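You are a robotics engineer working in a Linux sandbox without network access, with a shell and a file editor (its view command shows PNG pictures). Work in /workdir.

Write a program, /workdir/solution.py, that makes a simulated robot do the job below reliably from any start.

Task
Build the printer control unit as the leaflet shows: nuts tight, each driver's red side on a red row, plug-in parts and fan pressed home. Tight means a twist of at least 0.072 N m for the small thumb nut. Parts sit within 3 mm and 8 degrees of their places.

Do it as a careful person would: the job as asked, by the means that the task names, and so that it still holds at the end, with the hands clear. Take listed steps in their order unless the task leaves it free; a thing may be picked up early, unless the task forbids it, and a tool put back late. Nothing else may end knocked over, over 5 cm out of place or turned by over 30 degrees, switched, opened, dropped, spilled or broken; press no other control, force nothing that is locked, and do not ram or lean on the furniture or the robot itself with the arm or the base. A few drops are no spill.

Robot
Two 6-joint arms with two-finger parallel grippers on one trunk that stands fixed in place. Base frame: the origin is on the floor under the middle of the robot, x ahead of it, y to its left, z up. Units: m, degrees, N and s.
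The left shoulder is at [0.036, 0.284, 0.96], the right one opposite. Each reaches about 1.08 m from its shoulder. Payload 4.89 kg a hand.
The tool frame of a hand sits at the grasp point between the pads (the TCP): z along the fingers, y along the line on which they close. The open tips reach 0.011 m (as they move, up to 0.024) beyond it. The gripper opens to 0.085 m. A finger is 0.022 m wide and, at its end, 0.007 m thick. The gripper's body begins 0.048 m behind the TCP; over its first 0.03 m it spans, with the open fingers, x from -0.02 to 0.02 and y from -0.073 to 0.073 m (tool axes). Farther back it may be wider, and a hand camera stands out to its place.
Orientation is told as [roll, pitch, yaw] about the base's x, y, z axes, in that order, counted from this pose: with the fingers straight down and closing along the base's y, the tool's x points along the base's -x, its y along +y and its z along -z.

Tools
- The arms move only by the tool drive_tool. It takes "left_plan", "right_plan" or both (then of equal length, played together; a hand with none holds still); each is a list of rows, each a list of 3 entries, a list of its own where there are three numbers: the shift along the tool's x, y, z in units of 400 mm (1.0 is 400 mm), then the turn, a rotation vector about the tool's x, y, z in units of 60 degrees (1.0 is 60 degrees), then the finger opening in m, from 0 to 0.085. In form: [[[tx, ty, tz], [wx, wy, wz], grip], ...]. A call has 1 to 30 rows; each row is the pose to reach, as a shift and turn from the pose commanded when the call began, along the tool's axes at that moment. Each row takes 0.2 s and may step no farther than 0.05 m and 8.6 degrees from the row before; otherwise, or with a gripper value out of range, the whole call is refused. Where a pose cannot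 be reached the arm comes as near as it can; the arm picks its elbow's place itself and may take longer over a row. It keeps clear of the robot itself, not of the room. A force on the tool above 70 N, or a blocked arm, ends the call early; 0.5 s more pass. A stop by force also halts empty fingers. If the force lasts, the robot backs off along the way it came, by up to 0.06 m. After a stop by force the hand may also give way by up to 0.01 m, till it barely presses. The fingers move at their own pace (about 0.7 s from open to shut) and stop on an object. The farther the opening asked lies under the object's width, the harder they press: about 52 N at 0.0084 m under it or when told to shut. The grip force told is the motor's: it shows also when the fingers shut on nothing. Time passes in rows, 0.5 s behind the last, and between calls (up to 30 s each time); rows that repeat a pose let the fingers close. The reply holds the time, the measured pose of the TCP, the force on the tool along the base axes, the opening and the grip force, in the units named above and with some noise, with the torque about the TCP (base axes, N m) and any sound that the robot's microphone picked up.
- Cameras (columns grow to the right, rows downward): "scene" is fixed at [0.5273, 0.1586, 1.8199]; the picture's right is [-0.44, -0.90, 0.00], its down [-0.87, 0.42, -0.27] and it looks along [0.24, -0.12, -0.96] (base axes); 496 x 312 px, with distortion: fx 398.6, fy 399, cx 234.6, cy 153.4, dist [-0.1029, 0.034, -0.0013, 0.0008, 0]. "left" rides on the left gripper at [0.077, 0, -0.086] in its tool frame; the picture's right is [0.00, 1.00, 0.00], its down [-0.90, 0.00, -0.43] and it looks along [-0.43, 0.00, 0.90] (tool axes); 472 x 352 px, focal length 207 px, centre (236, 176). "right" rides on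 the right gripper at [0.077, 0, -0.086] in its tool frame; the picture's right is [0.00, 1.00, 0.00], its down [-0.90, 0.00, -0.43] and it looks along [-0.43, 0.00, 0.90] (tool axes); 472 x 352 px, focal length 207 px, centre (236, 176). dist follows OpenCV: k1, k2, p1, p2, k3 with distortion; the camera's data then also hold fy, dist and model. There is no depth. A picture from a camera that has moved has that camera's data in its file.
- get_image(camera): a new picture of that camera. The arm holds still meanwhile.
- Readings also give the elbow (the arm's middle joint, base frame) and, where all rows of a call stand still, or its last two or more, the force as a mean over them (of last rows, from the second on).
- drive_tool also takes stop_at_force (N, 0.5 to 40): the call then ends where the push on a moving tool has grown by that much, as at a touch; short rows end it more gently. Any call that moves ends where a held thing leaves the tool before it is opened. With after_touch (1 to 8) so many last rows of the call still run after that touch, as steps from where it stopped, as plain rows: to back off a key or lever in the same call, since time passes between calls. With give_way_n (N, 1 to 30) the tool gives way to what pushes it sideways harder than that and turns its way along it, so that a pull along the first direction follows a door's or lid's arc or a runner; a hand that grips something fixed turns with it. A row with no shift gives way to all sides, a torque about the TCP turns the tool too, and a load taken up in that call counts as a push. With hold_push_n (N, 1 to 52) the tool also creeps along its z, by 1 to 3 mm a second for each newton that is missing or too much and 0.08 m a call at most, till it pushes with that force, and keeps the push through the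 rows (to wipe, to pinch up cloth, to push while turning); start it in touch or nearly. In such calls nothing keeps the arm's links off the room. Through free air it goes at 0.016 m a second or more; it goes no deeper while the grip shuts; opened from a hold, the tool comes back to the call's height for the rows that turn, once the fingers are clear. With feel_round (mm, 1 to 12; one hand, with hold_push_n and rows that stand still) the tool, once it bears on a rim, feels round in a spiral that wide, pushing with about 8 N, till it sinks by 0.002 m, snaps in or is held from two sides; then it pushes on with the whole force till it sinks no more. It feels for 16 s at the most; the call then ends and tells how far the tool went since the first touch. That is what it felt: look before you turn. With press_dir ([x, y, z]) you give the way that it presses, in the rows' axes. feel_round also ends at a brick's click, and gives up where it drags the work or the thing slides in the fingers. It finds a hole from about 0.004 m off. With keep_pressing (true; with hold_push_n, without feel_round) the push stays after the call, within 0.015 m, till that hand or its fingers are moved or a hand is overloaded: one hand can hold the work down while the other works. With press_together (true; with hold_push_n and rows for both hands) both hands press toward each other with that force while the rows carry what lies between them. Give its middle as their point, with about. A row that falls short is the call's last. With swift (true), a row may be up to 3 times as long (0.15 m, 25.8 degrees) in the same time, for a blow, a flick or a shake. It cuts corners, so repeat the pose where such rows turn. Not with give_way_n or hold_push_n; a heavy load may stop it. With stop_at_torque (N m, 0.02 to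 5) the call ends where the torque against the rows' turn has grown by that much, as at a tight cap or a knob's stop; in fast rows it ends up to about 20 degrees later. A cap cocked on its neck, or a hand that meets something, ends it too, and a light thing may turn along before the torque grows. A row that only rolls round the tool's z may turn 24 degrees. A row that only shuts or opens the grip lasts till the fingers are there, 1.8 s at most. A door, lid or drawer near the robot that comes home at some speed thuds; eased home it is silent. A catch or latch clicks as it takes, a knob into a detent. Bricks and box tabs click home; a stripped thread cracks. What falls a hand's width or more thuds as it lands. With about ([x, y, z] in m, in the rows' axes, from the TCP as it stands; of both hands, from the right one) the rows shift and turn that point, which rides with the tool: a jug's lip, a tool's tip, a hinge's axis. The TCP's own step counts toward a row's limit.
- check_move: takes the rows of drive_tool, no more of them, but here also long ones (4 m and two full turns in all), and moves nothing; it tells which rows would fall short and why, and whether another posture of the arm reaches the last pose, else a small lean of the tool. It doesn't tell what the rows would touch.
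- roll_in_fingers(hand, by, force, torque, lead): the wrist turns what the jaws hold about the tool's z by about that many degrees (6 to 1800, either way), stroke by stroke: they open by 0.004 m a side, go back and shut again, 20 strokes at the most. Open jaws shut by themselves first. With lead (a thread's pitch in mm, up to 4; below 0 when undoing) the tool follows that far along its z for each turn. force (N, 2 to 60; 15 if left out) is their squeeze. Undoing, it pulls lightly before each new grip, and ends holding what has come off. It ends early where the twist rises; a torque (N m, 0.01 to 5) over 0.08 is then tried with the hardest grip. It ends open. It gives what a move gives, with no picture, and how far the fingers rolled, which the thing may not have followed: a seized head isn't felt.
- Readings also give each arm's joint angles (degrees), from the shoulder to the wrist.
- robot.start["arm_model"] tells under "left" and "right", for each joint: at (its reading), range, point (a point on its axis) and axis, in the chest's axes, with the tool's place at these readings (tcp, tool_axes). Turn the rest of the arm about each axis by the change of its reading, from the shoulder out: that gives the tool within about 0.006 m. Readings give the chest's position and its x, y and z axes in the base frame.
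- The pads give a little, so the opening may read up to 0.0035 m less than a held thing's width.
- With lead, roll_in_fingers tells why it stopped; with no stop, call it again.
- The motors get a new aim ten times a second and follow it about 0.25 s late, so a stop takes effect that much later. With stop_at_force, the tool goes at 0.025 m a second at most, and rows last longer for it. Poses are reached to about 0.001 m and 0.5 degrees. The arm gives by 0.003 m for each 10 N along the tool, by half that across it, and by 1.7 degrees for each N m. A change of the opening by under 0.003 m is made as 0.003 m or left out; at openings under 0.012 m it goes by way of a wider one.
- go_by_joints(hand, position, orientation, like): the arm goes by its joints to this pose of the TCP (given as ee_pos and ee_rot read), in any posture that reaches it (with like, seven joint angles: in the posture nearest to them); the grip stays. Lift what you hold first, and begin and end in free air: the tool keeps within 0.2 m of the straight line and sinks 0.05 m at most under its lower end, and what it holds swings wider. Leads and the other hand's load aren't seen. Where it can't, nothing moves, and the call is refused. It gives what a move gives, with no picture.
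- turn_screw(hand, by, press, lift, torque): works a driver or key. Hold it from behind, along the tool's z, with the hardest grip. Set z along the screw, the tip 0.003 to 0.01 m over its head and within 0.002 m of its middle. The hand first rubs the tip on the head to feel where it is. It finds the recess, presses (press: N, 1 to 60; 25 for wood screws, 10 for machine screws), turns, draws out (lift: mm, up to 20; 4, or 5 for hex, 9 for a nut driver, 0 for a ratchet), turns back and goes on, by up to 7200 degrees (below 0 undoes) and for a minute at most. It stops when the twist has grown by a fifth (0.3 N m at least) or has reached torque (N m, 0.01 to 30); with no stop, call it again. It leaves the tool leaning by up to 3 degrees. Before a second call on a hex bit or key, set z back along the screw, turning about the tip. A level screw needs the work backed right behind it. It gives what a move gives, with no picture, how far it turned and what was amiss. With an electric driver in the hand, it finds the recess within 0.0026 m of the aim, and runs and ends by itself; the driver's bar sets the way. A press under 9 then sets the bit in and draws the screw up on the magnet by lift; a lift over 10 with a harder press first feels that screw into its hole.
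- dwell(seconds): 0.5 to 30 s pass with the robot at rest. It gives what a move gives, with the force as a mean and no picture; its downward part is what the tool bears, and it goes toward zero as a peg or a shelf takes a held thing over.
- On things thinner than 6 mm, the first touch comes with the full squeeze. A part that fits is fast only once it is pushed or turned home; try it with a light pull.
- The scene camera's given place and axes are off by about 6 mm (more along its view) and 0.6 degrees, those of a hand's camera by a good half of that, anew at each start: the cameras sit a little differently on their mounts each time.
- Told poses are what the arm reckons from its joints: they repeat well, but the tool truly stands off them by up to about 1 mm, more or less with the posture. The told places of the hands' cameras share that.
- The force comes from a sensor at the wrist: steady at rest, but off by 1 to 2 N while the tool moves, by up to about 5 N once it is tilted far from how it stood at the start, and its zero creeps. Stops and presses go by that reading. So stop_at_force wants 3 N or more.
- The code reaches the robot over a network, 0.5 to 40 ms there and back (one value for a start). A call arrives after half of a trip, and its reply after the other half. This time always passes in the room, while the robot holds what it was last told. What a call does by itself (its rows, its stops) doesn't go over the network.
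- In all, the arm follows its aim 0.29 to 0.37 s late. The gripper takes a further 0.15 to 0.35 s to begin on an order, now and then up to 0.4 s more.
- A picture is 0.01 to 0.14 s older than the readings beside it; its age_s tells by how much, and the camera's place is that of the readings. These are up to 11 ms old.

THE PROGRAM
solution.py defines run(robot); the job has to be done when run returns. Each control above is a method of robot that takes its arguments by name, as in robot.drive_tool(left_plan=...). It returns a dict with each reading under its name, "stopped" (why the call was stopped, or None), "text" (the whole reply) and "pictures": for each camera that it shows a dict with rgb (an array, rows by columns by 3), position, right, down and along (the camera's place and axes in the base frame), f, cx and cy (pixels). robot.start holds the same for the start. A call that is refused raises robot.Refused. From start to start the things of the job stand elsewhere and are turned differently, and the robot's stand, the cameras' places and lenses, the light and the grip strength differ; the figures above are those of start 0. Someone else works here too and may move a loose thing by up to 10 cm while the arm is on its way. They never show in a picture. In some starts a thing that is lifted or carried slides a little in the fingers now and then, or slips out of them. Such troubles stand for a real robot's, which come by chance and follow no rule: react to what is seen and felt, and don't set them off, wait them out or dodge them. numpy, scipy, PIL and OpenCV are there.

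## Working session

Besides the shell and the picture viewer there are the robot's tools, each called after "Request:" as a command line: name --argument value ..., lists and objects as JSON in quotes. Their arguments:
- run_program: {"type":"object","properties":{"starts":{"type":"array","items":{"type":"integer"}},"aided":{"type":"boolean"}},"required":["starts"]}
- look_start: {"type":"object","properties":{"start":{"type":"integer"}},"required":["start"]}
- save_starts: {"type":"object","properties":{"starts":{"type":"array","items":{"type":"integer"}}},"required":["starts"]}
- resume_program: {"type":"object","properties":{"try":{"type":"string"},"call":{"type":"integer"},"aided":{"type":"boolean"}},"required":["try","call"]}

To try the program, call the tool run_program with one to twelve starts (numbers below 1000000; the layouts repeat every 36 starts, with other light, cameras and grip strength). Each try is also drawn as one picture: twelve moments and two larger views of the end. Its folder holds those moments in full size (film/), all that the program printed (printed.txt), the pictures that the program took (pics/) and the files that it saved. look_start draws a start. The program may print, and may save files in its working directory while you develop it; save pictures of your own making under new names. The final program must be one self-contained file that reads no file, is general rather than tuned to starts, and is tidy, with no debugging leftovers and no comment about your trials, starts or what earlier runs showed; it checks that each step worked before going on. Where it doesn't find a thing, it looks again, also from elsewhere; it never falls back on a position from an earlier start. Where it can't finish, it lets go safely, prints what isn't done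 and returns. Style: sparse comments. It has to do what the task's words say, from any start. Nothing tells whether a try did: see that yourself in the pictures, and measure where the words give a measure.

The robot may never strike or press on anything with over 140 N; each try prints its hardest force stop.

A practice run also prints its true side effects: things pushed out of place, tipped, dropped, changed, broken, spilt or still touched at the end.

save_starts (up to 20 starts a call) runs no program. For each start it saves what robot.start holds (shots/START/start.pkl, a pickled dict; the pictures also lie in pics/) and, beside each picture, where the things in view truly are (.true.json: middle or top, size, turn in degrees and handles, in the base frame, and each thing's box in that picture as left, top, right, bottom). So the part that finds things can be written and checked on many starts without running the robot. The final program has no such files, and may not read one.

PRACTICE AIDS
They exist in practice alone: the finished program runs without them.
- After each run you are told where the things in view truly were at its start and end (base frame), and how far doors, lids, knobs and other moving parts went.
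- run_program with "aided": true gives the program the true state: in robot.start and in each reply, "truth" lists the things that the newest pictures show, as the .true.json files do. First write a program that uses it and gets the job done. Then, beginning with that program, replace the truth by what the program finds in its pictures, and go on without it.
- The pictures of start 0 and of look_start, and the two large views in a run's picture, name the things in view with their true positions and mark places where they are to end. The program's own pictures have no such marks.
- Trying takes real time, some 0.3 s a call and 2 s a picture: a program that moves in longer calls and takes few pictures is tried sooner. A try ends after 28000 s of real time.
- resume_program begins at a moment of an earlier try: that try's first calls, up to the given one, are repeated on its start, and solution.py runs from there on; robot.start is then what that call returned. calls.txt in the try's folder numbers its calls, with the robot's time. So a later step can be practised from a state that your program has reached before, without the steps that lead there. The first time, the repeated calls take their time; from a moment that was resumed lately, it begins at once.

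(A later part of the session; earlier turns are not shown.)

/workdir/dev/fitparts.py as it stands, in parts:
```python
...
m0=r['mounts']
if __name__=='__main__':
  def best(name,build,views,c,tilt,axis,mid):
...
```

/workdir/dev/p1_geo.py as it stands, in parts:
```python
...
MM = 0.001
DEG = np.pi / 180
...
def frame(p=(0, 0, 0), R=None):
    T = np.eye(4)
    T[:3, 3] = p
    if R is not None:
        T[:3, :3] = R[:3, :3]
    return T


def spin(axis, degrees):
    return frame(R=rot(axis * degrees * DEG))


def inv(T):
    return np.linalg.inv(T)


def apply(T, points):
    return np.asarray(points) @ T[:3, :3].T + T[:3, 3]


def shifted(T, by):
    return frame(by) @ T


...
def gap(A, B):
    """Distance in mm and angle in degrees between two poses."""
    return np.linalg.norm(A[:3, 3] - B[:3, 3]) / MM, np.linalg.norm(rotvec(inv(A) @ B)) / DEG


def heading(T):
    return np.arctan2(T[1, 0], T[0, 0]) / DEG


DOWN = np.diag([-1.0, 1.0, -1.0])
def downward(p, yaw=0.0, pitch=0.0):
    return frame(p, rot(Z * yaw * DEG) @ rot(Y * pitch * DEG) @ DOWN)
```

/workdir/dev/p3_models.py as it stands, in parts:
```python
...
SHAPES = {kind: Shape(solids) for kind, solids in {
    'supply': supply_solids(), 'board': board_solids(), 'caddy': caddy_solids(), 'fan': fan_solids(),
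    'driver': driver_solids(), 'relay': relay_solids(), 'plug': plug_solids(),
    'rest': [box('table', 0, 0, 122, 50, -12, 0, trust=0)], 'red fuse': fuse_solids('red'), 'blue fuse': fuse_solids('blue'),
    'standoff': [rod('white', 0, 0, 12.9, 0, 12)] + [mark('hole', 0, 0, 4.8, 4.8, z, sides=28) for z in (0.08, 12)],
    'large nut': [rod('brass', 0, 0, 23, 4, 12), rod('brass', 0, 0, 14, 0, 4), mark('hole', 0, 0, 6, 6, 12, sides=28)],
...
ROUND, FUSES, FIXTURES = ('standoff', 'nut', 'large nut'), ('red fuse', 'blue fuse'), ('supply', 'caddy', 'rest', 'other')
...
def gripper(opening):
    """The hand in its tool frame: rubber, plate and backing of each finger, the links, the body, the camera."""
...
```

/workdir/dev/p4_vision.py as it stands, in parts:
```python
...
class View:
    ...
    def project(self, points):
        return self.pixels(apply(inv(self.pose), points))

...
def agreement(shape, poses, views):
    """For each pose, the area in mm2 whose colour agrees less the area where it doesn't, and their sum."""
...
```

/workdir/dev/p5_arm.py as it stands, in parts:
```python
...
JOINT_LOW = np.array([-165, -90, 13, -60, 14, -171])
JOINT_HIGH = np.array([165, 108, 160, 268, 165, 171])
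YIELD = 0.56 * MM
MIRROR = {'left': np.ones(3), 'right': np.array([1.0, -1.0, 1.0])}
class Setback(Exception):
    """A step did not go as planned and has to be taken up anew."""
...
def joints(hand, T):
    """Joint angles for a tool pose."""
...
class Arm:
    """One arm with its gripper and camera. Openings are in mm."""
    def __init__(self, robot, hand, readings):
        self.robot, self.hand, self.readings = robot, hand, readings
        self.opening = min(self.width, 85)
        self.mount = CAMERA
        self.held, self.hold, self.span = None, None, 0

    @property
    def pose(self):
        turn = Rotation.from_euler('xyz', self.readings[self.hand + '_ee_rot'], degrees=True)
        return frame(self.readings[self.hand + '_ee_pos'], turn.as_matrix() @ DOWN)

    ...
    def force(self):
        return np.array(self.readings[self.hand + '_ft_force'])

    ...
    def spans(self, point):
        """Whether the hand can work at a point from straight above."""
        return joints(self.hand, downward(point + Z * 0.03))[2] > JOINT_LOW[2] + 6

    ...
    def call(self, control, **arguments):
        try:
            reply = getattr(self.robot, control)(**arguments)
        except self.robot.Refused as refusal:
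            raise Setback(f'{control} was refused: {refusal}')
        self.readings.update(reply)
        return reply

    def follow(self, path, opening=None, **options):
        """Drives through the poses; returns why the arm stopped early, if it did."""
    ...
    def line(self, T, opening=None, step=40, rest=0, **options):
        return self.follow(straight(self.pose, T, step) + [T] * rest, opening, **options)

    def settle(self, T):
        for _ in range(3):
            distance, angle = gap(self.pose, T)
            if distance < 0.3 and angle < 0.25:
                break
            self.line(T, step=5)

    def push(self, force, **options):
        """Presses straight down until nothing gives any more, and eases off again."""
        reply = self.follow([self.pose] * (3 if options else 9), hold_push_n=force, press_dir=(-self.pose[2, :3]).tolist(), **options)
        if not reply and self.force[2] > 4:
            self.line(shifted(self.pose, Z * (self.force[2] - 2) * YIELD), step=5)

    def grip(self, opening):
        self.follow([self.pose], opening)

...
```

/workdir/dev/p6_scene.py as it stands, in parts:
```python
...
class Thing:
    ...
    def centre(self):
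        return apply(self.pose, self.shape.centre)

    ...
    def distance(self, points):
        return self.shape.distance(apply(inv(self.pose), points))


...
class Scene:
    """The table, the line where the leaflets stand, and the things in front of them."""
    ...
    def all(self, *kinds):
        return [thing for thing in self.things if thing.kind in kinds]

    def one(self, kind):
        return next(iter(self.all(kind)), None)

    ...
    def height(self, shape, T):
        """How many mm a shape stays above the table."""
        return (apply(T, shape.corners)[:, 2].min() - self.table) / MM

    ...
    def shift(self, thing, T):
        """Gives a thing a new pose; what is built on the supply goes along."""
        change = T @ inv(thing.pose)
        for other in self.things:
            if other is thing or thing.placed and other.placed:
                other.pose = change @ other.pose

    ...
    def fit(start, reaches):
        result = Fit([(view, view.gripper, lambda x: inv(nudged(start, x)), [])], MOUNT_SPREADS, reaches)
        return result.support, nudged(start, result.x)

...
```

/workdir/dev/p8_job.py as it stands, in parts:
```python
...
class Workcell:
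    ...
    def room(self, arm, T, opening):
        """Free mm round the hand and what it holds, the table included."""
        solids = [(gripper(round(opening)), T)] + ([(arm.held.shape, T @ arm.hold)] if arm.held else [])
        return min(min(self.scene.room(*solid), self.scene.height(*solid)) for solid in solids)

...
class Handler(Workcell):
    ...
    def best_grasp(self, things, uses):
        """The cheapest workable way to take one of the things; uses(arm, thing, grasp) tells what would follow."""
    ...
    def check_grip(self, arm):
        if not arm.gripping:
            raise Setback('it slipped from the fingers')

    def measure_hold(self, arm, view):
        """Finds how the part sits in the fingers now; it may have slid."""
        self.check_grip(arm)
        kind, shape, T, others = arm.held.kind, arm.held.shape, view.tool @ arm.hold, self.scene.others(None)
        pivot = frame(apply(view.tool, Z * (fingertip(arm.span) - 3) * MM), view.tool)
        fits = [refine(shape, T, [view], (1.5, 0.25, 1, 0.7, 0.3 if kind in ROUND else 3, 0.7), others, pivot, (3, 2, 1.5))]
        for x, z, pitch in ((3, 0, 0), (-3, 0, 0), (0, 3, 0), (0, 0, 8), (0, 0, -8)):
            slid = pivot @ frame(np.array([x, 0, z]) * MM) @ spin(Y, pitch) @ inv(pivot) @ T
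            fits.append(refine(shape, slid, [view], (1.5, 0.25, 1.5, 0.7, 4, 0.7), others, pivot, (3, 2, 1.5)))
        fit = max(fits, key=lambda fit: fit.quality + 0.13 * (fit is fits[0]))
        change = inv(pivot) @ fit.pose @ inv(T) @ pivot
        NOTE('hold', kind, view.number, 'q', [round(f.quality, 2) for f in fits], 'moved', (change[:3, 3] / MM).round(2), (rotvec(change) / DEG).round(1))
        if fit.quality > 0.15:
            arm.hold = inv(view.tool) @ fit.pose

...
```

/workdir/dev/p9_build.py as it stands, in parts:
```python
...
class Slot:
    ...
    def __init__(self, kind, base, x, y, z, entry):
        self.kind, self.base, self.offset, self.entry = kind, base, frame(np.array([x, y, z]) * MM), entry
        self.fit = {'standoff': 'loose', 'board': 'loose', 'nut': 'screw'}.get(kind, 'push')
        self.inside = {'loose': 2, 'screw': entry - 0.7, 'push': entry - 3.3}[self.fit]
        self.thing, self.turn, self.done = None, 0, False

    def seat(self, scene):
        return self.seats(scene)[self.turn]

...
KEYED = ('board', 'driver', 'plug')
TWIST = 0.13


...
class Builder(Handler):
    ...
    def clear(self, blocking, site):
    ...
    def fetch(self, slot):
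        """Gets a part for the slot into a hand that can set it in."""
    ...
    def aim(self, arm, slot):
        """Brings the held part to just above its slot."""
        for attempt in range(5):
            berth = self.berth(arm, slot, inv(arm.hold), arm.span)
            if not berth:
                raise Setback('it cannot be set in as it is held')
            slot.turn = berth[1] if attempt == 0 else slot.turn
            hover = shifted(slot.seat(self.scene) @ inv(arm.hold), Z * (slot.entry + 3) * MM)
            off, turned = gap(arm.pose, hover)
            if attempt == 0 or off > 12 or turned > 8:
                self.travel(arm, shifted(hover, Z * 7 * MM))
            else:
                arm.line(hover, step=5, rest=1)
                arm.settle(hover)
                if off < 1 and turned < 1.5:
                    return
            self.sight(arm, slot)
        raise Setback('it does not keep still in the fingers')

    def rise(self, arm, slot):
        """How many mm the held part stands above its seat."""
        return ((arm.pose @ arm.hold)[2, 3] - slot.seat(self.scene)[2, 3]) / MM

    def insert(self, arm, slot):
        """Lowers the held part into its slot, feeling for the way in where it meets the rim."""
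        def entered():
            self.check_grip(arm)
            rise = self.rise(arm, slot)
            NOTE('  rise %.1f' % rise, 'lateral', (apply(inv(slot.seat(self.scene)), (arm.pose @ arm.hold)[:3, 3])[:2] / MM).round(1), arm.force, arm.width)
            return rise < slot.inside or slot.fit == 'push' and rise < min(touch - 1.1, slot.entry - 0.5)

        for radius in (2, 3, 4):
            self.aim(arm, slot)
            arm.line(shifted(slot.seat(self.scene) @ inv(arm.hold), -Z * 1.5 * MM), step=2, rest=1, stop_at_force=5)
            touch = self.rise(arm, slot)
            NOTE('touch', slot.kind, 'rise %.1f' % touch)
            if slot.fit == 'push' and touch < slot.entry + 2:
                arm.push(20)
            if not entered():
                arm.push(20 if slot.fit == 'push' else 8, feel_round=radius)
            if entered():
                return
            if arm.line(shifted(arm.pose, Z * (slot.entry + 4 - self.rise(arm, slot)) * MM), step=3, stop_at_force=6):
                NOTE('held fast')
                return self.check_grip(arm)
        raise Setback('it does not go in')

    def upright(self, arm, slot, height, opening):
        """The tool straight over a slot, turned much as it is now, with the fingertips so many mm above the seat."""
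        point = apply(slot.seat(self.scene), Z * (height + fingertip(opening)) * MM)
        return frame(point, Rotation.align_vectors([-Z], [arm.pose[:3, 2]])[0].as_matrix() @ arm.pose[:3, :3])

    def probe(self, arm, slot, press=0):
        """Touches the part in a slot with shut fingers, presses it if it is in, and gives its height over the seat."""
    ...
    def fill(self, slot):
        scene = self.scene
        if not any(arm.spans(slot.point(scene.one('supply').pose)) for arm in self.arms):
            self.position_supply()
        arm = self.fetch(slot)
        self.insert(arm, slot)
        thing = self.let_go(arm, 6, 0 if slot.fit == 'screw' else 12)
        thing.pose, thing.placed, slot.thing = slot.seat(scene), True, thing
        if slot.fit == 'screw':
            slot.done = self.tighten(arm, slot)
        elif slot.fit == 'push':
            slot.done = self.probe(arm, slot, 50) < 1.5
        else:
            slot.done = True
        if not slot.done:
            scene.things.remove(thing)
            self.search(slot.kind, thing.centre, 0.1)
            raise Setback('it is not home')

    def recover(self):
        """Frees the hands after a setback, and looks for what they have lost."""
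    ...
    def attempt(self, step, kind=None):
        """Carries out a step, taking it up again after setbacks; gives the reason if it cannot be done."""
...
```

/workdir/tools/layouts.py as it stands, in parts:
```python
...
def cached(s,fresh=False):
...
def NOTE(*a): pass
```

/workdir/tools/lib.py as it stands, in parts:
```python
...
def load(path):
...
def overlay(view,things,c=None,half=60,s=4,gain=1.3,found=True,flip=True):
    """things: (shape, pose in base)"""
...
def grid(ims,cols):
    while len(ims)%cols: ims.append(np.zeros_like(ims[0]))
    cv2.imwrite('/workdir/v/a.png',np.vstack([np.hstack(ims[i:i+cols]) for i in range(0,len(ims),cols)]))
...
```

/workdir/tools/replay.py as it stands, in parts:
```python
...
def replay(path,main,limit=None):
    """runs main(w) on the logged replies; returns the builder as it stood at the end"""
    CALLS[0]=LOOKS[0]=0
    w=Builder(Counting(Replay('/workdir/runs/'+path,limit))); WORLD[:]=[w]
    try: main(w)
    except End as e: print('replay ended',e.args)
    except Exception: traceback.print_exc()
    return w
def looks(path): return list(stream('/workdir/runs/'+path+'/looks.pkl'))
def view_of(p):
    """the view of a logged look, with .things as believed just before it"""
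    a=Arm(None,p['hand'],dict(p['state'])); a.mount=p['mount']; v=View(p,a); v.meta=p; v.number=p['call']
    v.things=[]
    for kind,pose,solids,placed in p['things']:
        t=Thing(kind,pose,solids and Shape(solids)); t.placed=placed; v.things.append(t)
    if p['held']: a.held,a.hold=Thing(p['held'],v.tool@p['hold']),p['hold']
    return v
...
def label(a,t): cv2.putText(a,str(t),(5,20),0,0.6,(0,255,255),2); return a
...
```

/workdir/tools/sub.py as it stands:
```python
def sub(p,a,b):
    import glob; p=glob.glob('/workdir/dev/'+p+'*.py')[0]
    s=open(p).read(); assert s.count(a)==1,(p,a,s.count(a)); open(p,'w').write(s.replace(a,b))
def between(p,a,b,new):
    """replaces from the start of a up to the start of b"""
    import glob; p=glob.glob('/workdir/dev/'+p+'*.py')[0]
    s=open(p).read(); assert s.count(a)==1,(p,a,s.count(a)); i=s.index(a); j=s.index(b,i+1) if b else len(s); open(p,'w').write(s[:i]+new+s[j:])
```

```bash
cd /workdir; cat tools/calls.py; python3 tools/calls.py 017_start7 212 227; python3 tools/calls.py 017_start3 247 278
```

```text
import sys,pickle,numpy as np
np.set_printoptions(precision=1,suppress=True,linewidth=200)
path,a,b=sys.argv[1],int(sys.argv[2]),int(sys.argv[3])
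f=open('/workdir/runs/'+path+'/replies.pkl','rb'); pickle.load(f); n=0
while n<b:
    try: k,kw,r=pickle.load(f)
    except EOFError: break
    n+=1
    if n<a: continue
    if isinstance(r,str): print(n,k,'REFUSED',r); continue
    if k=='get_image': print(n,k,kw['camera']); continue
    h=kw.get('hand') or ('left' if 'left_plan' in kw else 'right')
    pl=kw.get(h+'_plan'); o={x:y for x,y in kw.items() if not x.endswith('_plan') and x not in('hand','press_dir')}
    print(n,h[0],(f"{len(pl)}r {np.array(pl[-1][0])*400} {np.array(pl[-1][1])*60} g{pl[-1][2]*1000:.0f}" if pl else k),o or '','->',np.array(r[h+'_ee_pos'])*1000,np.array(r[h+'_ee_rot']),'F',np.array(r[h+'_ft_force']),'w%.1f'%(r[h+'_grip_width']*1000),'t',r['time_s'],(r['stopped'] or '')[:25], r['text'] if len(sys.argv)>4 else '')
212 get_image right
213 r 2r [-0.5 -0.2 -0.5] [-0.1 -0.1  0.3] g0  -> [734.4  50.3 829.4] [ 0.6 -0.2  5.1] F [-0.1  0.  -0.1] w9.4 t 377.4  
214 r 1r [-0.6 -0.2  0.6] [-0.1 -0.  -0.2] g0  -> [736.   50.2 828.1] [ 0.6 -0.2  5.1] F [-0.6  0.1  0.4] w9.4 t 378.2  
215 r 1r [ 1.   0.1 -0.7] [-0.1 -0.  -0.2] g0  -> [734.5  50.2 829.2] [1.  0.1 5.6] F [-0.1  0.   0. ] w9.4 t 379.0  
216 r 1r [-0.5 -0.1  0.4] [ 0.3 -0.4  0.3] g0  -> [735.2  49.4 829.4] [ 0.6 -0.2  5.1] F [-0.3  0.  -0.1] w9.4 t 379.8  
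217 r 7r [ 0.2  0.7 11.1] [-0.1 -0.  -0.2] g0 {'stop_at_force': 5} -> [734.9  50.2 826. ] [ 0.7 -0.2  5.1] F [-0.5  0.5  1.3] w9.4 t 381.2 stopped in row 5 (right h 
218 r 9r [0. 0. 0.] [0. 0. 0.] g0 {'hold_push_n': 20} -> [736.1  50.3 825.3] [ 0.6 -1.   5. ] F [-4.4 -1.4 20. ] w9.4 t 383.7  
219 r 2r [-0.1  0.1 -5.4] [0. 0. 0.] g0  -> [736.1  50.3 825.3] [ 0.6 -0.9  5. ] F [-1.5  0.1  9.1] w9.4 t 384.7  
220 r 3r [0. 0. 0.] [0. 0. 0.] g0 {'hold_push_n': 20, 'feel_round': 2} -> [733.7  50.5 820.4] [ 0.8 -0.4  5.1] F [-0.1  0.3  1. ] w9.4 t 392.2 stopped in row 3 (right h 
221 r 1r [0. 0. 0.] [0. 0. 0.] g15  -> [733.6  50.6 820.4] [ 0.8 -0.4  5.1] F [-0.3  0.2  0.4] w14.8 t 393.4  
222 r 2r [  0.  -0. -12.] [0. 0. 0.] g15  -> [733.6  50.6 832.5] [ 0.8 -0.4  5.1] F [-0.3  0.1 -0.3] w14.8 t 394.4  
223 r 1r [-0.1  0.1 -7.7] [0. 0. 0.] g15  -> [733.6  50.7 840.4] [ 0.8 -0.4  5.1] F [-0.4  0.   0.1] w14.8 t 395.2  
224 r 5r [-0.4  0.2  0.2] [0.8 0.4 0. ] g0  -> [733.5  50.9 840.3] [ 0.1 -0.3  5.1] F [-0.3  0.   0.4] w0.0 t 396.9  
225 r 7r [-0.4 -0.1 16.1] [ 0.1  0.3 -0. ] g0 {'stop_at_force': 4} -> [734.8  50.1 828.6] [-0.2  0.1  5.1] F [-0.3 -0.1  0.9] w0.0 t 398.7 stopped in row 7 (right h 
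226 r 9r [0. 0. 0.] [0. 0. 0.] g0 {'hold_push_n': 50} -> [735.8  51.  827.6] [ 0.  -0.4  5.1] F [-8.6 -5.  49.3] w0.0 t 401.1  
227 r 3r [ -0.1   0.  -14.2] [0. 0. 0.] g0  -> [736.   51.  827.8] [ 0.  -0.2  5.1] F [-4.6 -2.3 26.1] w0.0 t 402.3  
247 r 2r [ 0.4 -0.4 -0.3] [-0.1  0.4 -0.3] g0  -> [810.9   3.9 830.9] [-0.2  0.6  1.2] F [-0.1 -0.1  0.2] w9.2 t 447.4  
248 r 1r [-0.4  0.3  1.1] [-0.2 -0.2  0.2] g0  -> [811.4   4.6 829. ] [0.2 0.3 1.2] F [-0.3  0.1  0.7] w9.2 t 448.2  
249 r 1r [ 0.2 -0.4 -0.8] [0.3 0.  0.2] g0  -> [810.7   3.8 830.1] [-0.2  0.6  0.7] F [-0.3  0.5 -0.3] w9.2 t 449.1  
250 r 1r [-0.6  0.3  0.3] [-0.1 -0.3 -0.3] g0  -> [811.3   4.8 829.1] [0.2 0.2 1.3] F [0.  0.4 0.4] w9.2 t 449.9  
251 r 6r [ 0.  -0.7  9.8] [0.2 0.1 0.3] g0 {'stop_at_force': 5} -> [811.7   3.9 825.8] [0.  0.3 0.7] F [-0.6 -0.1  0.4] w9.2 t 451.5 stopped in row 5 (right h 
252 r 9r [0. 0. 0.] [0. 0. 0.] g0 {'hold_push_n': 20} -> [811.8   3.9 825.1] [0.1 0.  0.8] F [-4.8 -2.5 20. ] w9.2 t 453.9  
253 r 2r [ 0.   0.  -5.4] [0. 0. 0.] g0  -> [811.8   4.1 825.2] [-0.2  0.2  0.8] F [-3.1 -1.2 11.2] w9.2 t 455.0  
254 r 3r [0. 0. 0.] [0. 0. 0.] g0 {'hold_push_n': 20, 'feel_round': 2} -> [808.6   2.5 824.8] [ 0.  -0.2 -0.2] F [1.4 0.  7.7] w9.2 t 471.8  
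255 r 1r [-0.   0.  -1.7] [0. 0. 0.] g0  -> [808.5   2.6 824.9] [-0.2 -0.2  0.2] F [1.8 0.8 4.6] w9.2 t 472.7  
256 r 2r [-0.  -0.  -5.9] [0. 0. 0.] g0 {'stop_at_force': 6} -> [807.4   2.7 828.2] [-0.3  0.2  0.3] F [0.3 0.2 0.5] w9.2 t 473.7  
257 r 6r [-3.8  1.4 -8.6] [-0.2  0.1 -0.7] g0  -> [810.6   4.4 836.5] [0.  0.5 0.8] F [-0.1  0.   0.4] w9.2 t 475.6  
258 get_image right
259 r 3r [ 1.3 -1.5  6.8] [ 0.1 -0.1 -0.2] g0  -> [809.5   2.6 830. ] [0.  0.4 0.8] F [-0.1  0.4  0.3] w9.2 t 476.9  
260 r 1r [0.2 0.2 0.3] [ 0.1 -0.  -0.2] g0  -> [809.4   2.6 828.8] [0.  0.5 1.3] F [0.3 0.1 0.8] w9.2 t 477.8  
261 r 1r [ 0.1  0.2 -0.9] [ 0.1 -0.1  0.3] g0  -> [809.3   2.6 829.9] [-0.3  0.1  0.8] F [-0.4 -0.1  0.5] w9.2 t 478.6  
262 r 1r [-0.   0.2  0.2] [-0.2  0.3 -0.2] g0  -> [809.3   2.9 829.7] [0.  0.5 0.8] F [-0.4  0.1  0.4] w9.2 t 479.5  
263 get_image right
264 r 2r [-0.3 -0.1  0.1] [ 0.1 -0.1 -0.2] g0  -> [809.3   2.9 829.8] [0.  0.4 0.8] F [0.  0.3 0.7] w9.2 t 480.6  
265 r 1r [-0.3 -0.1  0.2] [ 0.1  0.  -0.2] g0  -> [809.3   2.9 829.8] [0.  0.4 1.3] F [-0.2 -0.2  0.5] w9.2 t 481.5  
266 r 1r [-0.3 -0.2  0.2] [0.1 0.  0.3] g0  -> [810.3   3.  829.7] [0.  0.4 0.8] F [-0.5  0.4  0.1] w9.2 t 482.3  
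267 r 1r [ 0.7 -0.2  0.1] [ 0.1  0.  -0.2] g0  -> [809.8   2.5 829.9] [0.1 0.4 0.8] F [0.2 0.3 0.6] w9.2 t 483.2  
268 r 7r [ 0.1  0.2 10.8] [ 0.2  0.  -0.2] g0 {'stop_at_force': 5} -> [809.8   2.2 825.7] [0.  0.3 1. ] F [0.3 0.3 0.5] w9.2 t 484.7 stopped in row 5 (right h 
269 r 9r [0. 0. 0.] [0. 0. 0.] g0 {'hold_push_n': 20} -> [810.4   3.1 824.6] [-0.3  0.   1. ] F [-2.2 -2.4 19.5] w9.2 t 487.2  
270 r 2r [ 0.  -0.  -5.2] [0. 0. 0.] g0  -> [810.4   3.1 824.7] [-0.2  0.   1. ] F [ 0.4 -1.  10.9] w9.2 t 488.2  
271 r 3r [0. 0. 0.] [0. 0. 0.] g0 {'hold_push_n': 20, 'feel_round': 3} -> [809.   -0.1 824.2] [ 1.5 -0.3  0.1] F [-0.8 -0.1  1.9] w9.2 t 496.0 stopped in row 3 (right h 
272 r 1r [0. 0. 0.] [0. 0. 0.] g15  -> [808.9  -0.2 823.1] [ 1.5 -0.2  0.1] F [-0.3  0.1  0.8] w16.0 t 497.7  
273 r 2r [  0.   0. -12.] [0. 0. 0.] g15  -> [809.6  -0.9 835.8] [ 1.5 -0.3  0.1] F [-0.2  0.2  0. ] w16.0 t 498.7  
274 r 1r [-0.   0.1 -5.2] [0. 0. 0.] g15  -> [809.4  -1.1 841.2] [ 1.5 -0.3  0.1] F [-0.3  0.1 -0.3] w16.0 t 499.6  
275 r 5r [-0.3  3.4  0.3] [1.5 0.3 0. ] g0  -> [809.9   2.9 840.7] [0.3 0.  0.1] F [-0.4 -0.3  0.4] w0.0 t 501.2  
276 r 7r [ 0.2 -0.7 15.7] [ 0.3  0.  -0. ] g0 {'stop_at_force': 4} -> [809.7   2.4 832.1] [-0.1  0.4  0.1] F [-0.2 -0.1  1.6] w0.0 t 503.0 stopped in row 6 (right h 
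277 r 9r [0. 0. 0.] [0. 0. 0.] g0 {'hold_push_n': 50} -> [810.4   3.7 826.7] [-0.1 -0.6  0.3] F [-7.2 -1.3 48.9] w0.0 t 505.4  
278 r 3r [ -0.1  -0.  -14.1] [0. 0. 0.] g0  -> [810.6   3.6 827. ] [-0.2 -0.4  0.2] F [-1.8  1.3 25. ] w0.0 t 506.6  
```

```bash
cd /workdir; ls runs | sed 's/_start.*//' | uniq -c | tr '\n' ' '; echo; grep -l "" runs/*/notes.txt | wc -l; grep "left the tool\|slipped\|thud\|gone" runs/*/notes.txt | cut -c1-170; python3 - <<'E'
import pickle
f=open('runs/017_start7/replies.pkl','rb'); pickle.load(f)
for n in range(1,221): k,kw,r=pickle.load(f)
print({k:v for k,v in r.items() if k not in('pictures','truth','text')}); print(r['text'])
E
```

```text
      1 003       1 004       1 005       1 006       1 007      12 008       4 009       1 010       2 011       4 012       4 013       1 014       4 015       4 016       4 017      12 018      12 019 
9
runs/016_start11/notes.txt:[277]    | drive_tool  ['heard: thud, thud, thud', 'hardest press of base, trunk or arm so far: 59 N', 'stops so far: 1']
runs/016_start7/notes.txt:[199]    | drive_tool stopped in row 5 (right hand): the held thing left the tool 
runs/016_start7/notes.txt:[199] SETBACK board Setback('the right arm did not arrive: stopped in row 5 (right hand): the held thing left the tool; the commanded pose is no
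runs/017_start11/notes.txt:[312]    | drive_tool stopped in row 19 (left hand): the held thing left the tool 
runs/017_start11/notes.txt:[312] SETBACK red fuse Setback('the left arm did not arrive: stopped in row 19 (left hand): the held thing left the tool; the commanded pose is
runs/017_start3/notes.txt:[489] gone plug
{'stopped': 'stopped in row 3 (right hand): it sank and bears again, or is held from two sides; the commanded pose is now the measured one', 'time_s': 392.2, 'left_ee_pos': [0.6002, 0.4401, 0.9287], 'left_ee_rot': [0.0, 0.1, -0.2], 'left_ft_force': [-1.4, 0.5, 0.4], 'left_mean force': [-0.96, 0.31, 0.04], 'left_wrist_torque': [-0.06, -0.18, 0.0], 'left_grip_width': 0.032, 'left_grasp_force': 0.1, 'left_joint angles': [-16.5, 12.2, 0.0, 109.2, 121.3, 90.0, -16.7], 'left_elbow': [0.1479, 0.4389, 1.3751], 'right_ee_pos': [0.7337, 0.0505, 0.8204], 'right_ee_rot': [0.8, -0.4, 5.1], 'right_ft_force': [-0.1, 0.3, 1.0], 'right_mean force': [-2.52, 0.43, 8.47], 'right_wrist_torque': [0.03, -0.1, 0.01], 'right_grip_width': 0.0094, 'right_grasp_force': 47.8, 'right_joint angles': [25.4, 54.2, 0.0, 57.9, 112.7, 89.4, 20.3], 'right_elbow': [0.368, -0.266, 1.209], "right joints allow a turn about the tool's z of": [150.0, -190.0], 'the right tool went since the first touch': [-0.0024, 0.0001, -0.0048], 'chest position': [-0.0, -0.0, 0.9601], 'chest axes': [[1.0, 0.0, 0.0001], [0.0, 1.0, 0.0], [-0.0001, 0.0, 1.0]], 'heard': 'snap', 'stopped in row 3 (right hand)': 'it sank and bears again, or is held from two sides; the commanded pose is now the measured one'}
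time_s: 392.2
left_ee_pos: [0.6002, 0.4401, 0.9287]
left_ee_rot: [0.0, 0.1, -0.2]
left_ft_force: [-1.4, 0.5, 0.4]
left_mean force: [-0.96, 0.31, 0.04]
left_wrist_torque: [-0.06, -0.18, 0.0]
left_grip_width: 0.032
left_grasp_force: 0.1
left_joint angles: [-16.5, 12.2, 0.0, 109.2, 121.3, 90.0, -16.7]
left_elbow: [0.1479, 0.4389, 1.3751]
right_ee_pos: [0.7337, 0.0505, 0.8204]
right_ee_rot: [0.8, -0.4, 5.1]
right_ft_force: [-0.1, 0.3, 1.0]
right_mean force: [-2.52, 0.43, 8.47]
right_wrist_torque: [0.03, -0.1, 0.01]
right_grip_width: 0.0094
right_grasp_force: 47.8
right_joint angles: [25.4, 54.2, 0.0, 57.9, 112.7, 89.4, 20.3]
right_elbow: [0.368, -0.266, 1.209]
right joints allow a turn about the tool's z of: [150.0, -190.0]
the right tool went since the first touch: [-0.0024, 0.0001, -0.0048]
chest position: [-0.0, -0.0, 0.9601]
chest axes: [[1.0, 0.0, 0.0001], [0.0, 1.0, 0.0], [-0.0001, 0.0, 1.0]]
heard: snap
stopped in row 3 (right hand): it sank and bears again, or is held from two sides; the commanded pose is now the measured one
```

```bash
cd /workdir; cat > /tmp/e.py <<'E'
import sys; sys.path.insert(0,'tools')
from sub import *
sub('p5',"self.held, self.hold, self.span = None, None, 0\n","self.held, self.hold, self.span, self.seen, self.snaps = None, None, 0, False, 0\n")
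sub('p5',"        self.readings.update(reply)\n","        self.readings.update(reply)\n        self.snaps += 'snap' in str(reply.get('heard'))\n")
between('p5',"    def settle(self, T):","    def push(",'''    def settle(self, T):
        """Goes to a pose nearby as exactly as the arm can."""
        for _ in range(3):
            off = (self.pose[:3, 3] - T[:3, 3]) / MM
            if np.hypot(*off[:2]) < 0.5 and abs(off[2]) < 1 and gap(self.pose, T)[1] < 0.5:
                break
            self.line(T, step=5)

''')
sub('p8',"""        if fit.quality > 0.15:
""","""        arm.seen = fit.quality > 0.4 and kind not in FUSES
        if fit.quality > 0.15:
""")
between('p9',"    def insert(self, arm, slot):","    def upright(",'''    def touch(self, arm, slot, aside=0.0):
        """Lowers the held part until it bears, so many mm beside its seat; gives its height over the seat."""
        T = slot.seat(self.scene) @ inv(arm.hold) @ frame(Y * aside * MM)
        if self.rise(arm, slot) < slot.entry + 1:
            arm.line(shifted(arm.pose, Z * 4 * MM), step=4)
        arm.settle(shifted(T, Z * (slot.entry + 3) * MM))
        arm.line(shifted(T, -Z * 1.5 * MM), step=2, rest=1, stop_at_force=5)
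        self.check_grip(arm)
        NOTE('touch', slot.kind, aside, 'rise %.1f' % self.rise(arm, slot), (apply(inv(T), arm.pose[:3, 3])[:2] / MM).round(1))
        return self.rise(arm, slot)

    def slip_on(self, arm, slot, radius):
        """Lowers a part over its studs, feeling for them if it bears on their tips; tells whether it went on."""
        if self.touch(arm, slot) > slot.inside:
            arm.push(8, feel_round=radius)
            NOTE('  felt: rise %.1f' % self.rise(arm, slot))
        self.check_grip(arm)
        return self.rise(arm, slot) < slot.inside

    def press_in(self, arm, slot, radius):
        """Pushes a plug-in part into its socket; tells whether it went in.

        A first touch on the rim tells how far the part is from the camera, which a picture leaves unsure.
        """
        hand, snaps = gripper(round(arm.span)), arm.snaps
        aside = max((-2.2, 2.2), key=lambda y: self.scene.room(hand, arm.pose @ frame(np.array([0, y, 3]) * MM)))
        error = self.touch(arm, slot, aside) - slot.entry
        if abs(error) > 4:
            return False
        part = arm.pose @ arm.hold
        sight = part[:3, 3] - (arm.pose @ arm.mount)[:3, 3] if arm.seen else Z
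        arm.hold = inv(arm.pose) @ shifted(part, -sight / sight[2] * error * MM)
        if self.touch(arm, slot) > slot.entry - 0.6:
            arm.push(25, feel_round=radius)
            NOTE('  felt: rise %.1f' % self.rise(arm, slot))
        if arm.snaps == snaps and self.rise(arm, slot) < slot.entry - 0.6:
            arm.push(PRESS)
            NOTE('  pushed: rise %.1f' % self.rise(arm, slot), arm.force)
        self.check_grip(arm)
        if arm.snaps == snaps and self.rise(arm, slot) < slot.entry - 2:
            self.sight(arm, slot)
            return self.rise(arm, slot) < slot.entry - 1.5 and (arm.pose @ arm.hold)[2, 2] > np.cos(4 * DEG)
        return arm.snaps > snaps

    def insert(self, arm, slot):
        for radius in (2, 3, 4):
            self.aim(arm, slot)
            if (self.press_in if slot.fit == 'push' else self.slip_on)(arm, slot, radius):
                return
            held_fast = arm.line(shifted(arm.pose, Z * max(slot.entry + 6 - self.rise(arm, slot), 4) * MM), step=3, stop_at_force=arm.force[2] + 8)
            self.check_grip(arm)
            if held_fast:
                NOTE('held fast')
                return
        raise Setback('it does not go in')

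''')
sub('p9',"self.inside = {'loose': 2, 'screw': entry - 0.7, 'push': entry - 3.3}[self.fit]","self.inside = 2 if self.fit == 'loose' else entry - 0.7")
sub('p9',"TWIST = 0.13\n","TWIST, PRESS = 0.13, 50\n")
sub('p9',"""        arm = self.fetch(slot)
        self.insert(arm, slot)
""","""        arm = self.fetch(slot)
        snaps = arm.snaps
        self.insert(arm, slot)
""")
sub('p9',"slot.done = self.probe(arm, slot, 50) < 1.5","slot.done = self.probe(arm, slot, PRESS + 2) < (2.5 if arm.snaps > snaps else 1)")
sub('p9',"""                arm.line(hover, step=5, rest=1)
                arm.settle(hover)
                if off < 1 and turned < 1.5:
                    return
""","""                if off < 1.2 and turned < 1.5:
                    return
                arm.line(hover, step=5, rest=1)
""")
E
python3 /tmp/e.py; grep -n "def push" -A6 dev/p5_arm.py
```

```text
132:    def push(self, force, **options):
133-        """Presses straight down until nothing gives any more, and eases off again."""
134-        reply = self.follow([self.pose] * (3 if options else 9), hold_push_n=force, press_dir=(-self.pose[2, :3]).tolist(), **options)
135-        if not reply and self.force[2] > 4:
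136-            self.line(shifted(self.pose, Z * (self.force[2] - 2) * YIELD), step=5)
137-
138-    def grip(self, opening):
```

```bash
cd /workdir; cat > /tmp/e.py <<'E'
import sys; sys.path.insert(0,'tools')
from sub import *
between('p5',"    def push(self, force","    def grip(",'''    def push(self, force, **options):
        """Presses straight down until nothing gives any more, and eases off again without pulling."""
        self.follow([self.pose] * (3 if options else 9), hold_push_n=force, press_dir=(-self.pose[2, :3]).tolist(), **options)
        for _ in range(3):
            if self.force[2] > 6:
                self.line(shifted(self.pose, Z * (self.force[2] - 1) * YIELD), step=8)

''')
sub('p5',"YIELD = 0.56 * MM","YIELD = 0.5 * MM")
E
python3 /tmp/e.py; python3 - <<'E'
import pickle,glob,numpy as np
out=[]
for p in sorted(glob.glob('runs/017*/replies.pkl')):
    f=open(p,'rb'); pickle.load(f); prev=None
    while True:
        try: k,kw,r=pickle.load(f)
        except EOFError: break
        if prev and 'hold_push_n' in prev[0] and not prev[1]['stopped'] and k=='drive_tool' and len(kw)==1:
            h='left' if 'left_plan' in kw else 'right'
            up=-kw[h+'_plan'][-1][0][2]*400; d=prev[1][h+'_ft_force'][2]-r[h+'_ft_force'][2]
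            if d>5: out.append(round(up/d,2))
        prev=(kw,r) if not isinstance(r,str) else None
print(sorted(out))
E
```

```text
[0.48, 0.48, 0.49, 0.5, 0.5, 0.51, 0.51, 0.53, 0.53, 0.53, 0.54, 0.54, 0.55, 0.55, 0.56, 0.56, 0.56, 0.56, 0.56, 0.57, 0.57, 0.59, 0.59, 0.59, 0.61, 0.61, 0.61, 0.61, 0.62, 0.62, 0.63, 0.68, 0.71]
```

```bash
cd /workdir; cat > tools/dry.py <<'E'
"""planning-only run of the whole job on cached layouts"""
exec(open('/workdir/tools/layouts.py').read())
LOG=[]; STAT={}
def NOTE(*a):
    if a[0]=='SETBACK': LOG.append(f'{a[1]}: {a[2][9:-2]}@{a[3]}')
    if TALK[0]: print(*a)
class Dummy:
    def __init__(s,arm): s.arm,s.tool,s.pose=arm,arm.pose,arm.pose@arm.mount; s.number=0
    def shows(s,*a): return True
def _follow(self,path,opening=None,**o):
    self.opening=self.opening if opening is None else float(np.clip(opening,0,85)); STAT['calls']+=1; STAT['rows']+=len(path)
    w=WORLD[0]
    for T in path:
        q=joints(self.hand,T); lee=min((q-JOINT_LOW).min(),(JOINT_HIGH-q).min())
        if lee<-4: LOG.append(f'joint limit {self.hand} {q.round()}'); break
    if len(path)>6 and not o:
        r=min(w.room(self,T,self.width) for T in path[2:-3])
        if r<-1 and not(self.held and self.held.kind=='supply'): LOG.append(f'path room {r:.0f} {self.held and self.held.kind}')
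    T=path[-1]
    if 'stop_at_force' in o and self.held and T[2,3]<self.pose[2,3] and self.held.kind!='supply':
        T=shifted(T,Z*max(-w.scene.height(self.held.shape,T@self.hold),0)*MM)
    elif 'stop_at_force' in o and not self.held: T=shifted(T,Z*max(0.8-w.scene.height(gripper(round(self.width)),T),0)*MM)
    self.readings[self.hand+'_ee_pos']=T[:3,3].copy(); self.readings[self.hand+'_ee_rot']=Rotation.from_matrix(T[:3,:3]@DOWN).as_euler('xyz',degrees=True)
    self.readings[self.hand+'_grip_width']=(self.span if self.opening==0 else self.opening)*MM
    if self.held and self.held.kind=='supply': w.scene.shift(self.held,self.pose@self.hold)
Arm.follow=_follow; Arm.look=lambda s:Dummy(s)
def _review(s,view,target=None):
    if target: target.views=[view]
Scene.review=_review
class Dry(Builder):
    def measure_hold(s,arm,view): pass
    def sight(s,arm,slot): pass
    def search(s,*a,**k): pass
    def survey(s): pass
    def insert(s,arm,slot): s.aim(arm,slot); arm.line(slot.seat(s.scene)@inv(arm.hold))
    def tighten(s,*a): return True
    def probe(s,*a): return 0
    def put_down(s,arm,*a,**k): STAT['down'].append(arm.held.kind); return super().put_down(arm,*a,**k)
    def hand_over(s,*a): STAT['pass']+=1; return super().hand_over(*a)
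def dry(s,upto=99):
    w=cached(s); w.__class__=Dry; WORLD[:]=[w]; LOG.clear(); STAT.update({'calls':0,'rows':0,'down':[],'pass':0})
    for a in w.arms: a.line(downward(np.array([0.6,0.44,0.93])*MIRROR[a.hand]),85)
    LOG.clear(); w.failed=[]
    r=w.attempt(w.position_supply)
    if r: w.failed.append(('site',str(r)))
    for i,slot in enumerate(w.slots[:upto]):
        r=w.attempt(lambda:w.fill(slot),slot.kind)
        if r: w.failed.append((slot.kind,str(r))); w.recover()
    return w
if __name__=='__main__' and len(sys.argv)>1 and sys.argv[0].endswith('dry.py'):
    from collections import Counter
    for s in map(int,sys.argv[1:]):
        t0=time.time()
        try: w=dry(s); print(s,'FAILED' if w.failed else 'ok',w.failed or '',dict(Counter(LOG)) or '','pass',STAT['pass'],'down',STAT['down'],'%.0fs'%(time.time()-t0),flush=True)
        except Exception as e: print(s,'ERR',traceback.format_exc(limit=-2),flush=True)
E
ls /tmp/scene*.pkl | wc -l; (timeout 560 python3 tools/dry.py 0 1 2 3 4 5 > /tmp/d0.txt 2>&1 &) ; timeout 560 python3 tools/dry.py 10 12 13 17 18 21 > /tmp/d1.txt 2>&1; cat /tmp/d0.txt /tmp/d1.txt | cut -c1-420
```

```text
36
0 FAILED [('red fuse', 'there is no way to take hold of it')] {'red fuse: there is no way to take hold of it@pick': 6} pass 9 down ['standoff', 'fan', 'driver', 'relay'] 28s
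1 FAILED [('red fuse', 'there is no way to take hold of it')] {'red fuse: there is no way to take hold of it@pick': 6} pass 9 down ['fan', 'relay', 'blue fuse', 'plug', 'plug'] 30s
2 ok   pass 10 down ['nut', 'red fuse', 'plug'] 31s
3 ok   pass 10 down ['standoff', 'fan', 'driver', 'blue fuse', 'plug', 'plug'] 29s
4 FAILED [('relay', 'there is no way to take hold of it')] {'relay: there is no way to take hold of it@pick': 6} pass 9 down ['nut', 'standoff', 'driver', 'driver', 'red fuse'] 29s
10 FAILED [('blue fuse', 'there is no way to take hold of it')] {'blue fuse: there is no way to take hold of it@pick': 6} pass 9 down ['fan', 'nut', 'driver', 'red fuse', 'plug'] 28s
12 FAILED [('blue fuse', 'there is no way to take hold of it')] {'blue fuse: there is no way to take hold of it@pick': 6} pass 9 down ['relay', 'fan', 'plug'] 27s
13 ok   pass 10 down ['fan', 'nut', 'driver', 'blue fuse', 'plug', 'relay'] 30s
17 FAILED [('blue fuse', 'there is no way to take hold of it')] {'blue fuse: there is no way to take hold of it@pick': 6} pass 9 down ['driver', 'red fuse'] 26s
18 FAILED [('blue fuse', 'there is no way to take hold of it')] {'blue fuse: there is no way to take hold of it@pick': 6} pass 8 down ['nut', 'nut', 'plug', 'relay'] 22s
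21 ok   pass 10 down ['fan', 'driver', 'relay', 'plug', 'nut', 'driver', 'plug'] 28s
```

```bash
cd /workdir; (timeout 900 python3 tools/dry.py 5 6 7 8 9 11 14 15 16 19 20 22 23 24 25 26 27 28 29 30 31 33 34 35 > /tmp/d2.txt 2>&1 &); cat > /tmp/t1.py <<'E'
exec(open('/workdir/tools/layouts.py').read())
for s,kind in ((0,'red fuse'),(1,'red fuse'),(4,'relay'),(10,'blue fuse'),(12,'blue fuse'),(17,'blue fuse'),(18,'blue fuse'),(5,'red fuse'),(24,'red fuse'),(26,'blue fuse'),(33,'red fuse'),(34,'red fuse'),(29,'driver')):
    w=cached(s); sc=w.scene; c=sc.one('caddy')
    for t in sc.all(kind):
        if w.best_grasp([t],lambda *a:0): continue
        u=min((u for u in w.truth if NAMES.get(u['name'])==kind),key=lambda u:np.linalg.norm(u['centre']-t.centre))
        near=sorted((round(o.distance(apply(t.pose,t.shape.corners)).min()/MM),o.kind) for o in sc.things if o is not t)[:2]
        print(s,kind,t.centre.round(3),'h %.1f'%((t.centre[2]-sc.table)/MM),'up',t.pose[2,:3].round(2),'truth',u['centre'],u['tilt'],'back %.0f'%((sc.back-t.centre[0])/MM),near,'in caddy',(apply(inv(c.pose),t.centre)/MM).round() if c else None,'caddy yaw %.0f'%heading(c.pose),'spans',[a.spans(t.centre) for a in w.arms])
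E
python3 /tmp/t1.py
```

```text
0 red fuse [0.858 0.165 0.738] h 8.3 up [1.   0.01 0.04] truth [0.859, 0.165, 0.737] 87 back 118 [(-1, 'caddy'), (44, 'supply')] in caddy [84. -7.  7.] caddy yaw -90 spans [True, False]
1 red fuse [0.96  0.31  0.732] h 1.6 up [ 1.   -0.03  0.04] truth [0.963, 0.315, 0.732] 87 back 14 [(38, 'caddy'), (40, 'plug')] in caddy [-61.  94.   1.] caddy yaw -90 spans [True, False]
4 relay [0.904 0.108 0.743] h 13.4 up [-0.01  1.    0.01] truth [0.912, 0.112, 0.742] 90 back 80 [(-1, 'caddy'), (55, 'red fuse')] in caddy [43. 39. 12.] caddy yaw -90 spans [True, False]
10 blue fuse [0.936 0.436 0.737] h 7.4 up [ 0.99 -0.08  0.14] truth [0.936, 0.436, 0.737] 84 back 44 [(0, 'caddy'), (66, 'standoff')] in caddy [-83.  50.   6.] caddy yaw -92 spans [True, False]
12 blue fuse [0.914 0.302 0.738] h 7.0 up [ 0.98 -0.01  0.2 ] truth [0.914, 0.303, 0.737] 87 back 114 [(-2, 'caddy'), (53, 'driver')] in caddy [47. -1.  6.] caddy yaw -90 spans [True, False]
17 blue fuse [0.914 0.232 0.739] h 8.6 up [ 1.   -0.04  0.07] truth [0.915, 0.233, 0.737] 87 back 66 [(-1, 'caddy'), (113, 'driver')] in caddy [-43.  38.   6.] caddy yaw -88 spans [True, False]
18 blue fuse [0.957 0.013 0.733] h 2.1 up [ 1.   -0.02  0.07] truth [0.956, 0.014, 0.732] 87 back 21 [(51, 'standoff'), (70, 'nut')] in caddy [187.  91.   0.] caddy yaw -90 spans [False, False]
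5 red fuse [0.873 0.135 0.731] h 2.0 up [ 1.   -0.01  0.06] truth [0.873, 0.134, 0.732] 87 back 207 [(14, 'standoff'), (45, 'driver')] in caddy [165. -84.   1.] caddy yaw -90 spans [True, False]
24 red fuse [0.741 0.146 0.732] h 2.2 up [1.   0.   0.05] truth [0.741, 0.146, 0.732] 87 back 237 [(9, 'standoff'), (41, 'supply')] in caddy [ 103. -118.    1.] caddy yaw -90 spans [True, True]
26 blue fuse [0.681 0.18  0.732] h 1.9 up [ 1.   -0.01  0.04] truth [0.681, 0.181, 0.732] 87 back 301 [(16, 'driver'), (31, 'standoff')] in caddy [  20. -185.    0.] caddy yaw -90 spans [True, True]
33 red fuse [0.882 0.221 0.738] h 7.7 up [1.   0.01 0.05] truth [0.881, 0.221, 0.737] 87 back 94 [(0, 'caddy'), (60, 'driver')] in caddy [31. -1.  7.] caddy yaw -98 spans [True, False]
34 red fuse [ 0.792 -0.054  0.731] h 1.9 up [1.   0.01 0.05] truth [0.791, -0.054, 0.732] 87 back 186 [(1, 'supply'), (54, 'nut')] in caddy [204. -74.   0.] caddy yaw -90 spans [True, True]
29 driver [0.879 0.145 0.742] h 11.8 up [ 0.96  0.1  -0.27] truth [0.879, 0.145, 0.742] 104 back 97 [(-2, 'caddy'), (76, 'plug')] in caddy [38. -5. 10.] caddy yaw -92 spans [True, False]
```

```bash
cd /workdir; cat /tmp/d2.txt | cut -c1-330; cat > /tmp/t2.py <<'E'
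exec(open('/workdir/tools/replay.py').read())
ims=[]
for r in ('017_start2','017_start3','017_start7','017_start11'):
    for p in looks(r):
        if p['held'] in('driver','plug'):
            v=view_of(p); T=v.tool@p['hold']; sh=SHAPES[p['held']]
            sc,ar=agreement(sh,np.array([T,T@spin(Z,180)]),[v])
            print(r,p['call'],p['held'],'top' if abs(p['hold'][2,2])>0.9 else 'side',sc.round(),ar.round(),'%.0f'%(sc[0]-sc[1]))
E
python3 /tmp/t2.py
```

```text
5 ok   pass 10 down ['nut', 'standoff', 'standoff', 'driver', 'red fuse', 'driver', 'plug', 'nut', 'driver'] 55s
017_start2 173 driver side [122. 115.] [328. 308.] 7
017_start2 183 driver top [46. 23.] [167. 176.] 23
017_start2 188 driver top [41. 15.] [170. 180.] 26
017_start2 193 driver top [40. 14.] [170. 180.] 26
017_start2 233 driver side [63. 69.] [329. 310.] -7
017_start3 185 driver side [ 96. 125.] [290. 313.] -29
017_start3 194 driver top [  9. -21.] [191. 188.] 30
017_start3 199 driver top [ 10. -18.] [189. 186.] 28
017_start3 204 driver top [  3. -26.] [189. 186.] 29
017_start3 230 driver side [61. 91.] [286. 308.] -30
017_start3 241 driver top [ -8. -42.] [196. 194.] 33
017_start3 246 driver top [ -4. -33.] [196. 194.] 29
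017_start3 258 driver top [ -9. -41.] [196. 194.] 33
017_start3 263 driver top [ -9. -38.] [196. 195.] 29
017_start3 394 plug side [ 79. 102.] [317. 306.] -22
017_start3 403 plug top [148. 133.] [284. 282.] 15
017_start3 408 plug top [106. 115.] [253. 282.] -9
017_start3 508 plug side [106.  78.] [306. 317.] 28
017_start3 518 plug top [69. 82.] [258. 287.] -13
017_start3 523 plug top [128. 137.] [259. 287.] -9
017_start3 571 plug side [-108.  -95.] [344. 311.] -13
017_start3 610 plug side [110.  66.] [311. 344.] 44
017_start3 619 plug top [119. 139.] [268. 296.] -20
017_start3 621 plug top [ 95. 104.] [238. 260.] -9
017_start7 171 driver side [69. 62.] [288. 313.] 8
017_start7 196 driver side [ 94. 134.] [288. 313.] -39
017_start7 207 driver top [ -2. -23.] [166. 176.] 21
017_start7 212 driver top [ 13. -16.] [172. 182.] 29
017_start7 239 driver side [-13.  33.] [288. 313.] -46
017_start7 250 driver top [-42. -75.] [190. 200.] 33
017_start7 253 driver top [-24. -70.] [195. 206.] 46
017_start7 358 plug side [125. 132.] [333. 320.] -7
017_start7 367 plug top [-204. -205.] [278. 278.] 1
017_start7 372 plug top [-235. -235.] [278. 278.] -0
017_start7 425 plug side [145. 129.] [331. 298.] 16
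017_start7 449 plug side [-100. -100.] [326. 304.] 0
017_start7 481 plug side [-17.  -9.] [316. 306.] -8
017_start7 512 plug side [-43. -48.] [304. 325.] 5
017_start11 227 driver side [61. 95.] [294. 312.] -34
017_start11 236 driver top [-31. -60.] [176. 168.] 28
017_start11 241 driver top [-19. -45.] [175. 168.] 26
017_start11 246 driver top [-38. -62.] [175. 168.] 24
017_start11 271 driver side [ 62. 131.] [296. 352.] -69
017_start11 282 driver top [-13. -24.] [186. 165.] 10
017_start11 287 driver top [-33. -38.] [186. 165.] 5
017_start11 409 plug side [85. 88.] [307. 348.] -2
017_start11 420 plug top [-122. -130.] [278. 278.] 9
017_start11 425 plug top [-113. -127.] [278. 278.] 14
017_start11 430 plug top [-84. -95.] [278. 278.] 11
017_start11 442 plug top [-18. -37.] [278. 278.] 19
017_start11 447 plug top [-116. -122.] [278. 278.] 6
017_start11 523 plug side [77. 99.] [307. 348.] -22
017_start11 533 plug top [42. 63.] [282. 306.] -21
017_start11 538 plug top [ 89. 108.] [283. 306.] -19
017_start11 543 plug top [ 85. 101.] [283. 306.] -16
```

```bash
cd /workdir; cat > /tmp/t3.py <<'E'
exec(open('/workdir/tools/replay.py').read())
ims=[]
for r,cs in (('017_start3',(185,194,394,403,508,518)),('017_start7',(239,250,358,367)),('017_start11',(271,282,409,420,523,538))):
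    for p in looks(r):
        if p['call'] in cs:
            v=view_of(p); T=v.tool@p['hold']; c=v.project(apply(T,SHAPES[p['held']].centre))
            a=overlay(v,[],c=c,half=36,s=4,gain=1.4)
            # mark +x side
            q=v.project(apply(T,np.array([[6.05,0,5]])*MM))[0]-np.round(c)+36; q=(72-q-0.5)*4
            cv2.circle(a,tuple(int(x) for x in q),3,(255,0,255),-1)
            ims.append(label(a,f"{r[9:]}/{p['call']}"))
grid(ims,4)
E
python3 /tmp/t3.py; cat /tmp/d2.txt | cut -c1-200; ps aux | grep dry | head -3
```

```text
5 ok   pass 10 down ['nut', 'standoff', 'standoff', 'driver', 'red fuse', 'driver', 'plug', 'nut', 'driver'] 55s
6 ok   pass 10 down ['nut', 'driver', 'driver', 'driver', 'plug', 'relay'] 29s
7 ok   pass 10 down ['fan', 'driver', 'relay'] 25s
8 FAILED [('driver', 'there is no way to take hold of it')] {'driver: there is no way to take hold of it@pick': 6} pass 9 down ['standoff', 'fan', 'driver', 'plug'] 32s
agent    18768  0.0  0.0   7696  3112 ?        S    17:01   0:00 timeout 900 python3 tools/dry.py 5 6 7 8 9 11 14 15 16 19 20 22 23 24 25 26 27 28 29 30 31 33 34 35
agent    18933  0.0  0.0   4320  2648 ?        S    17:03   0:00 grep dry
```

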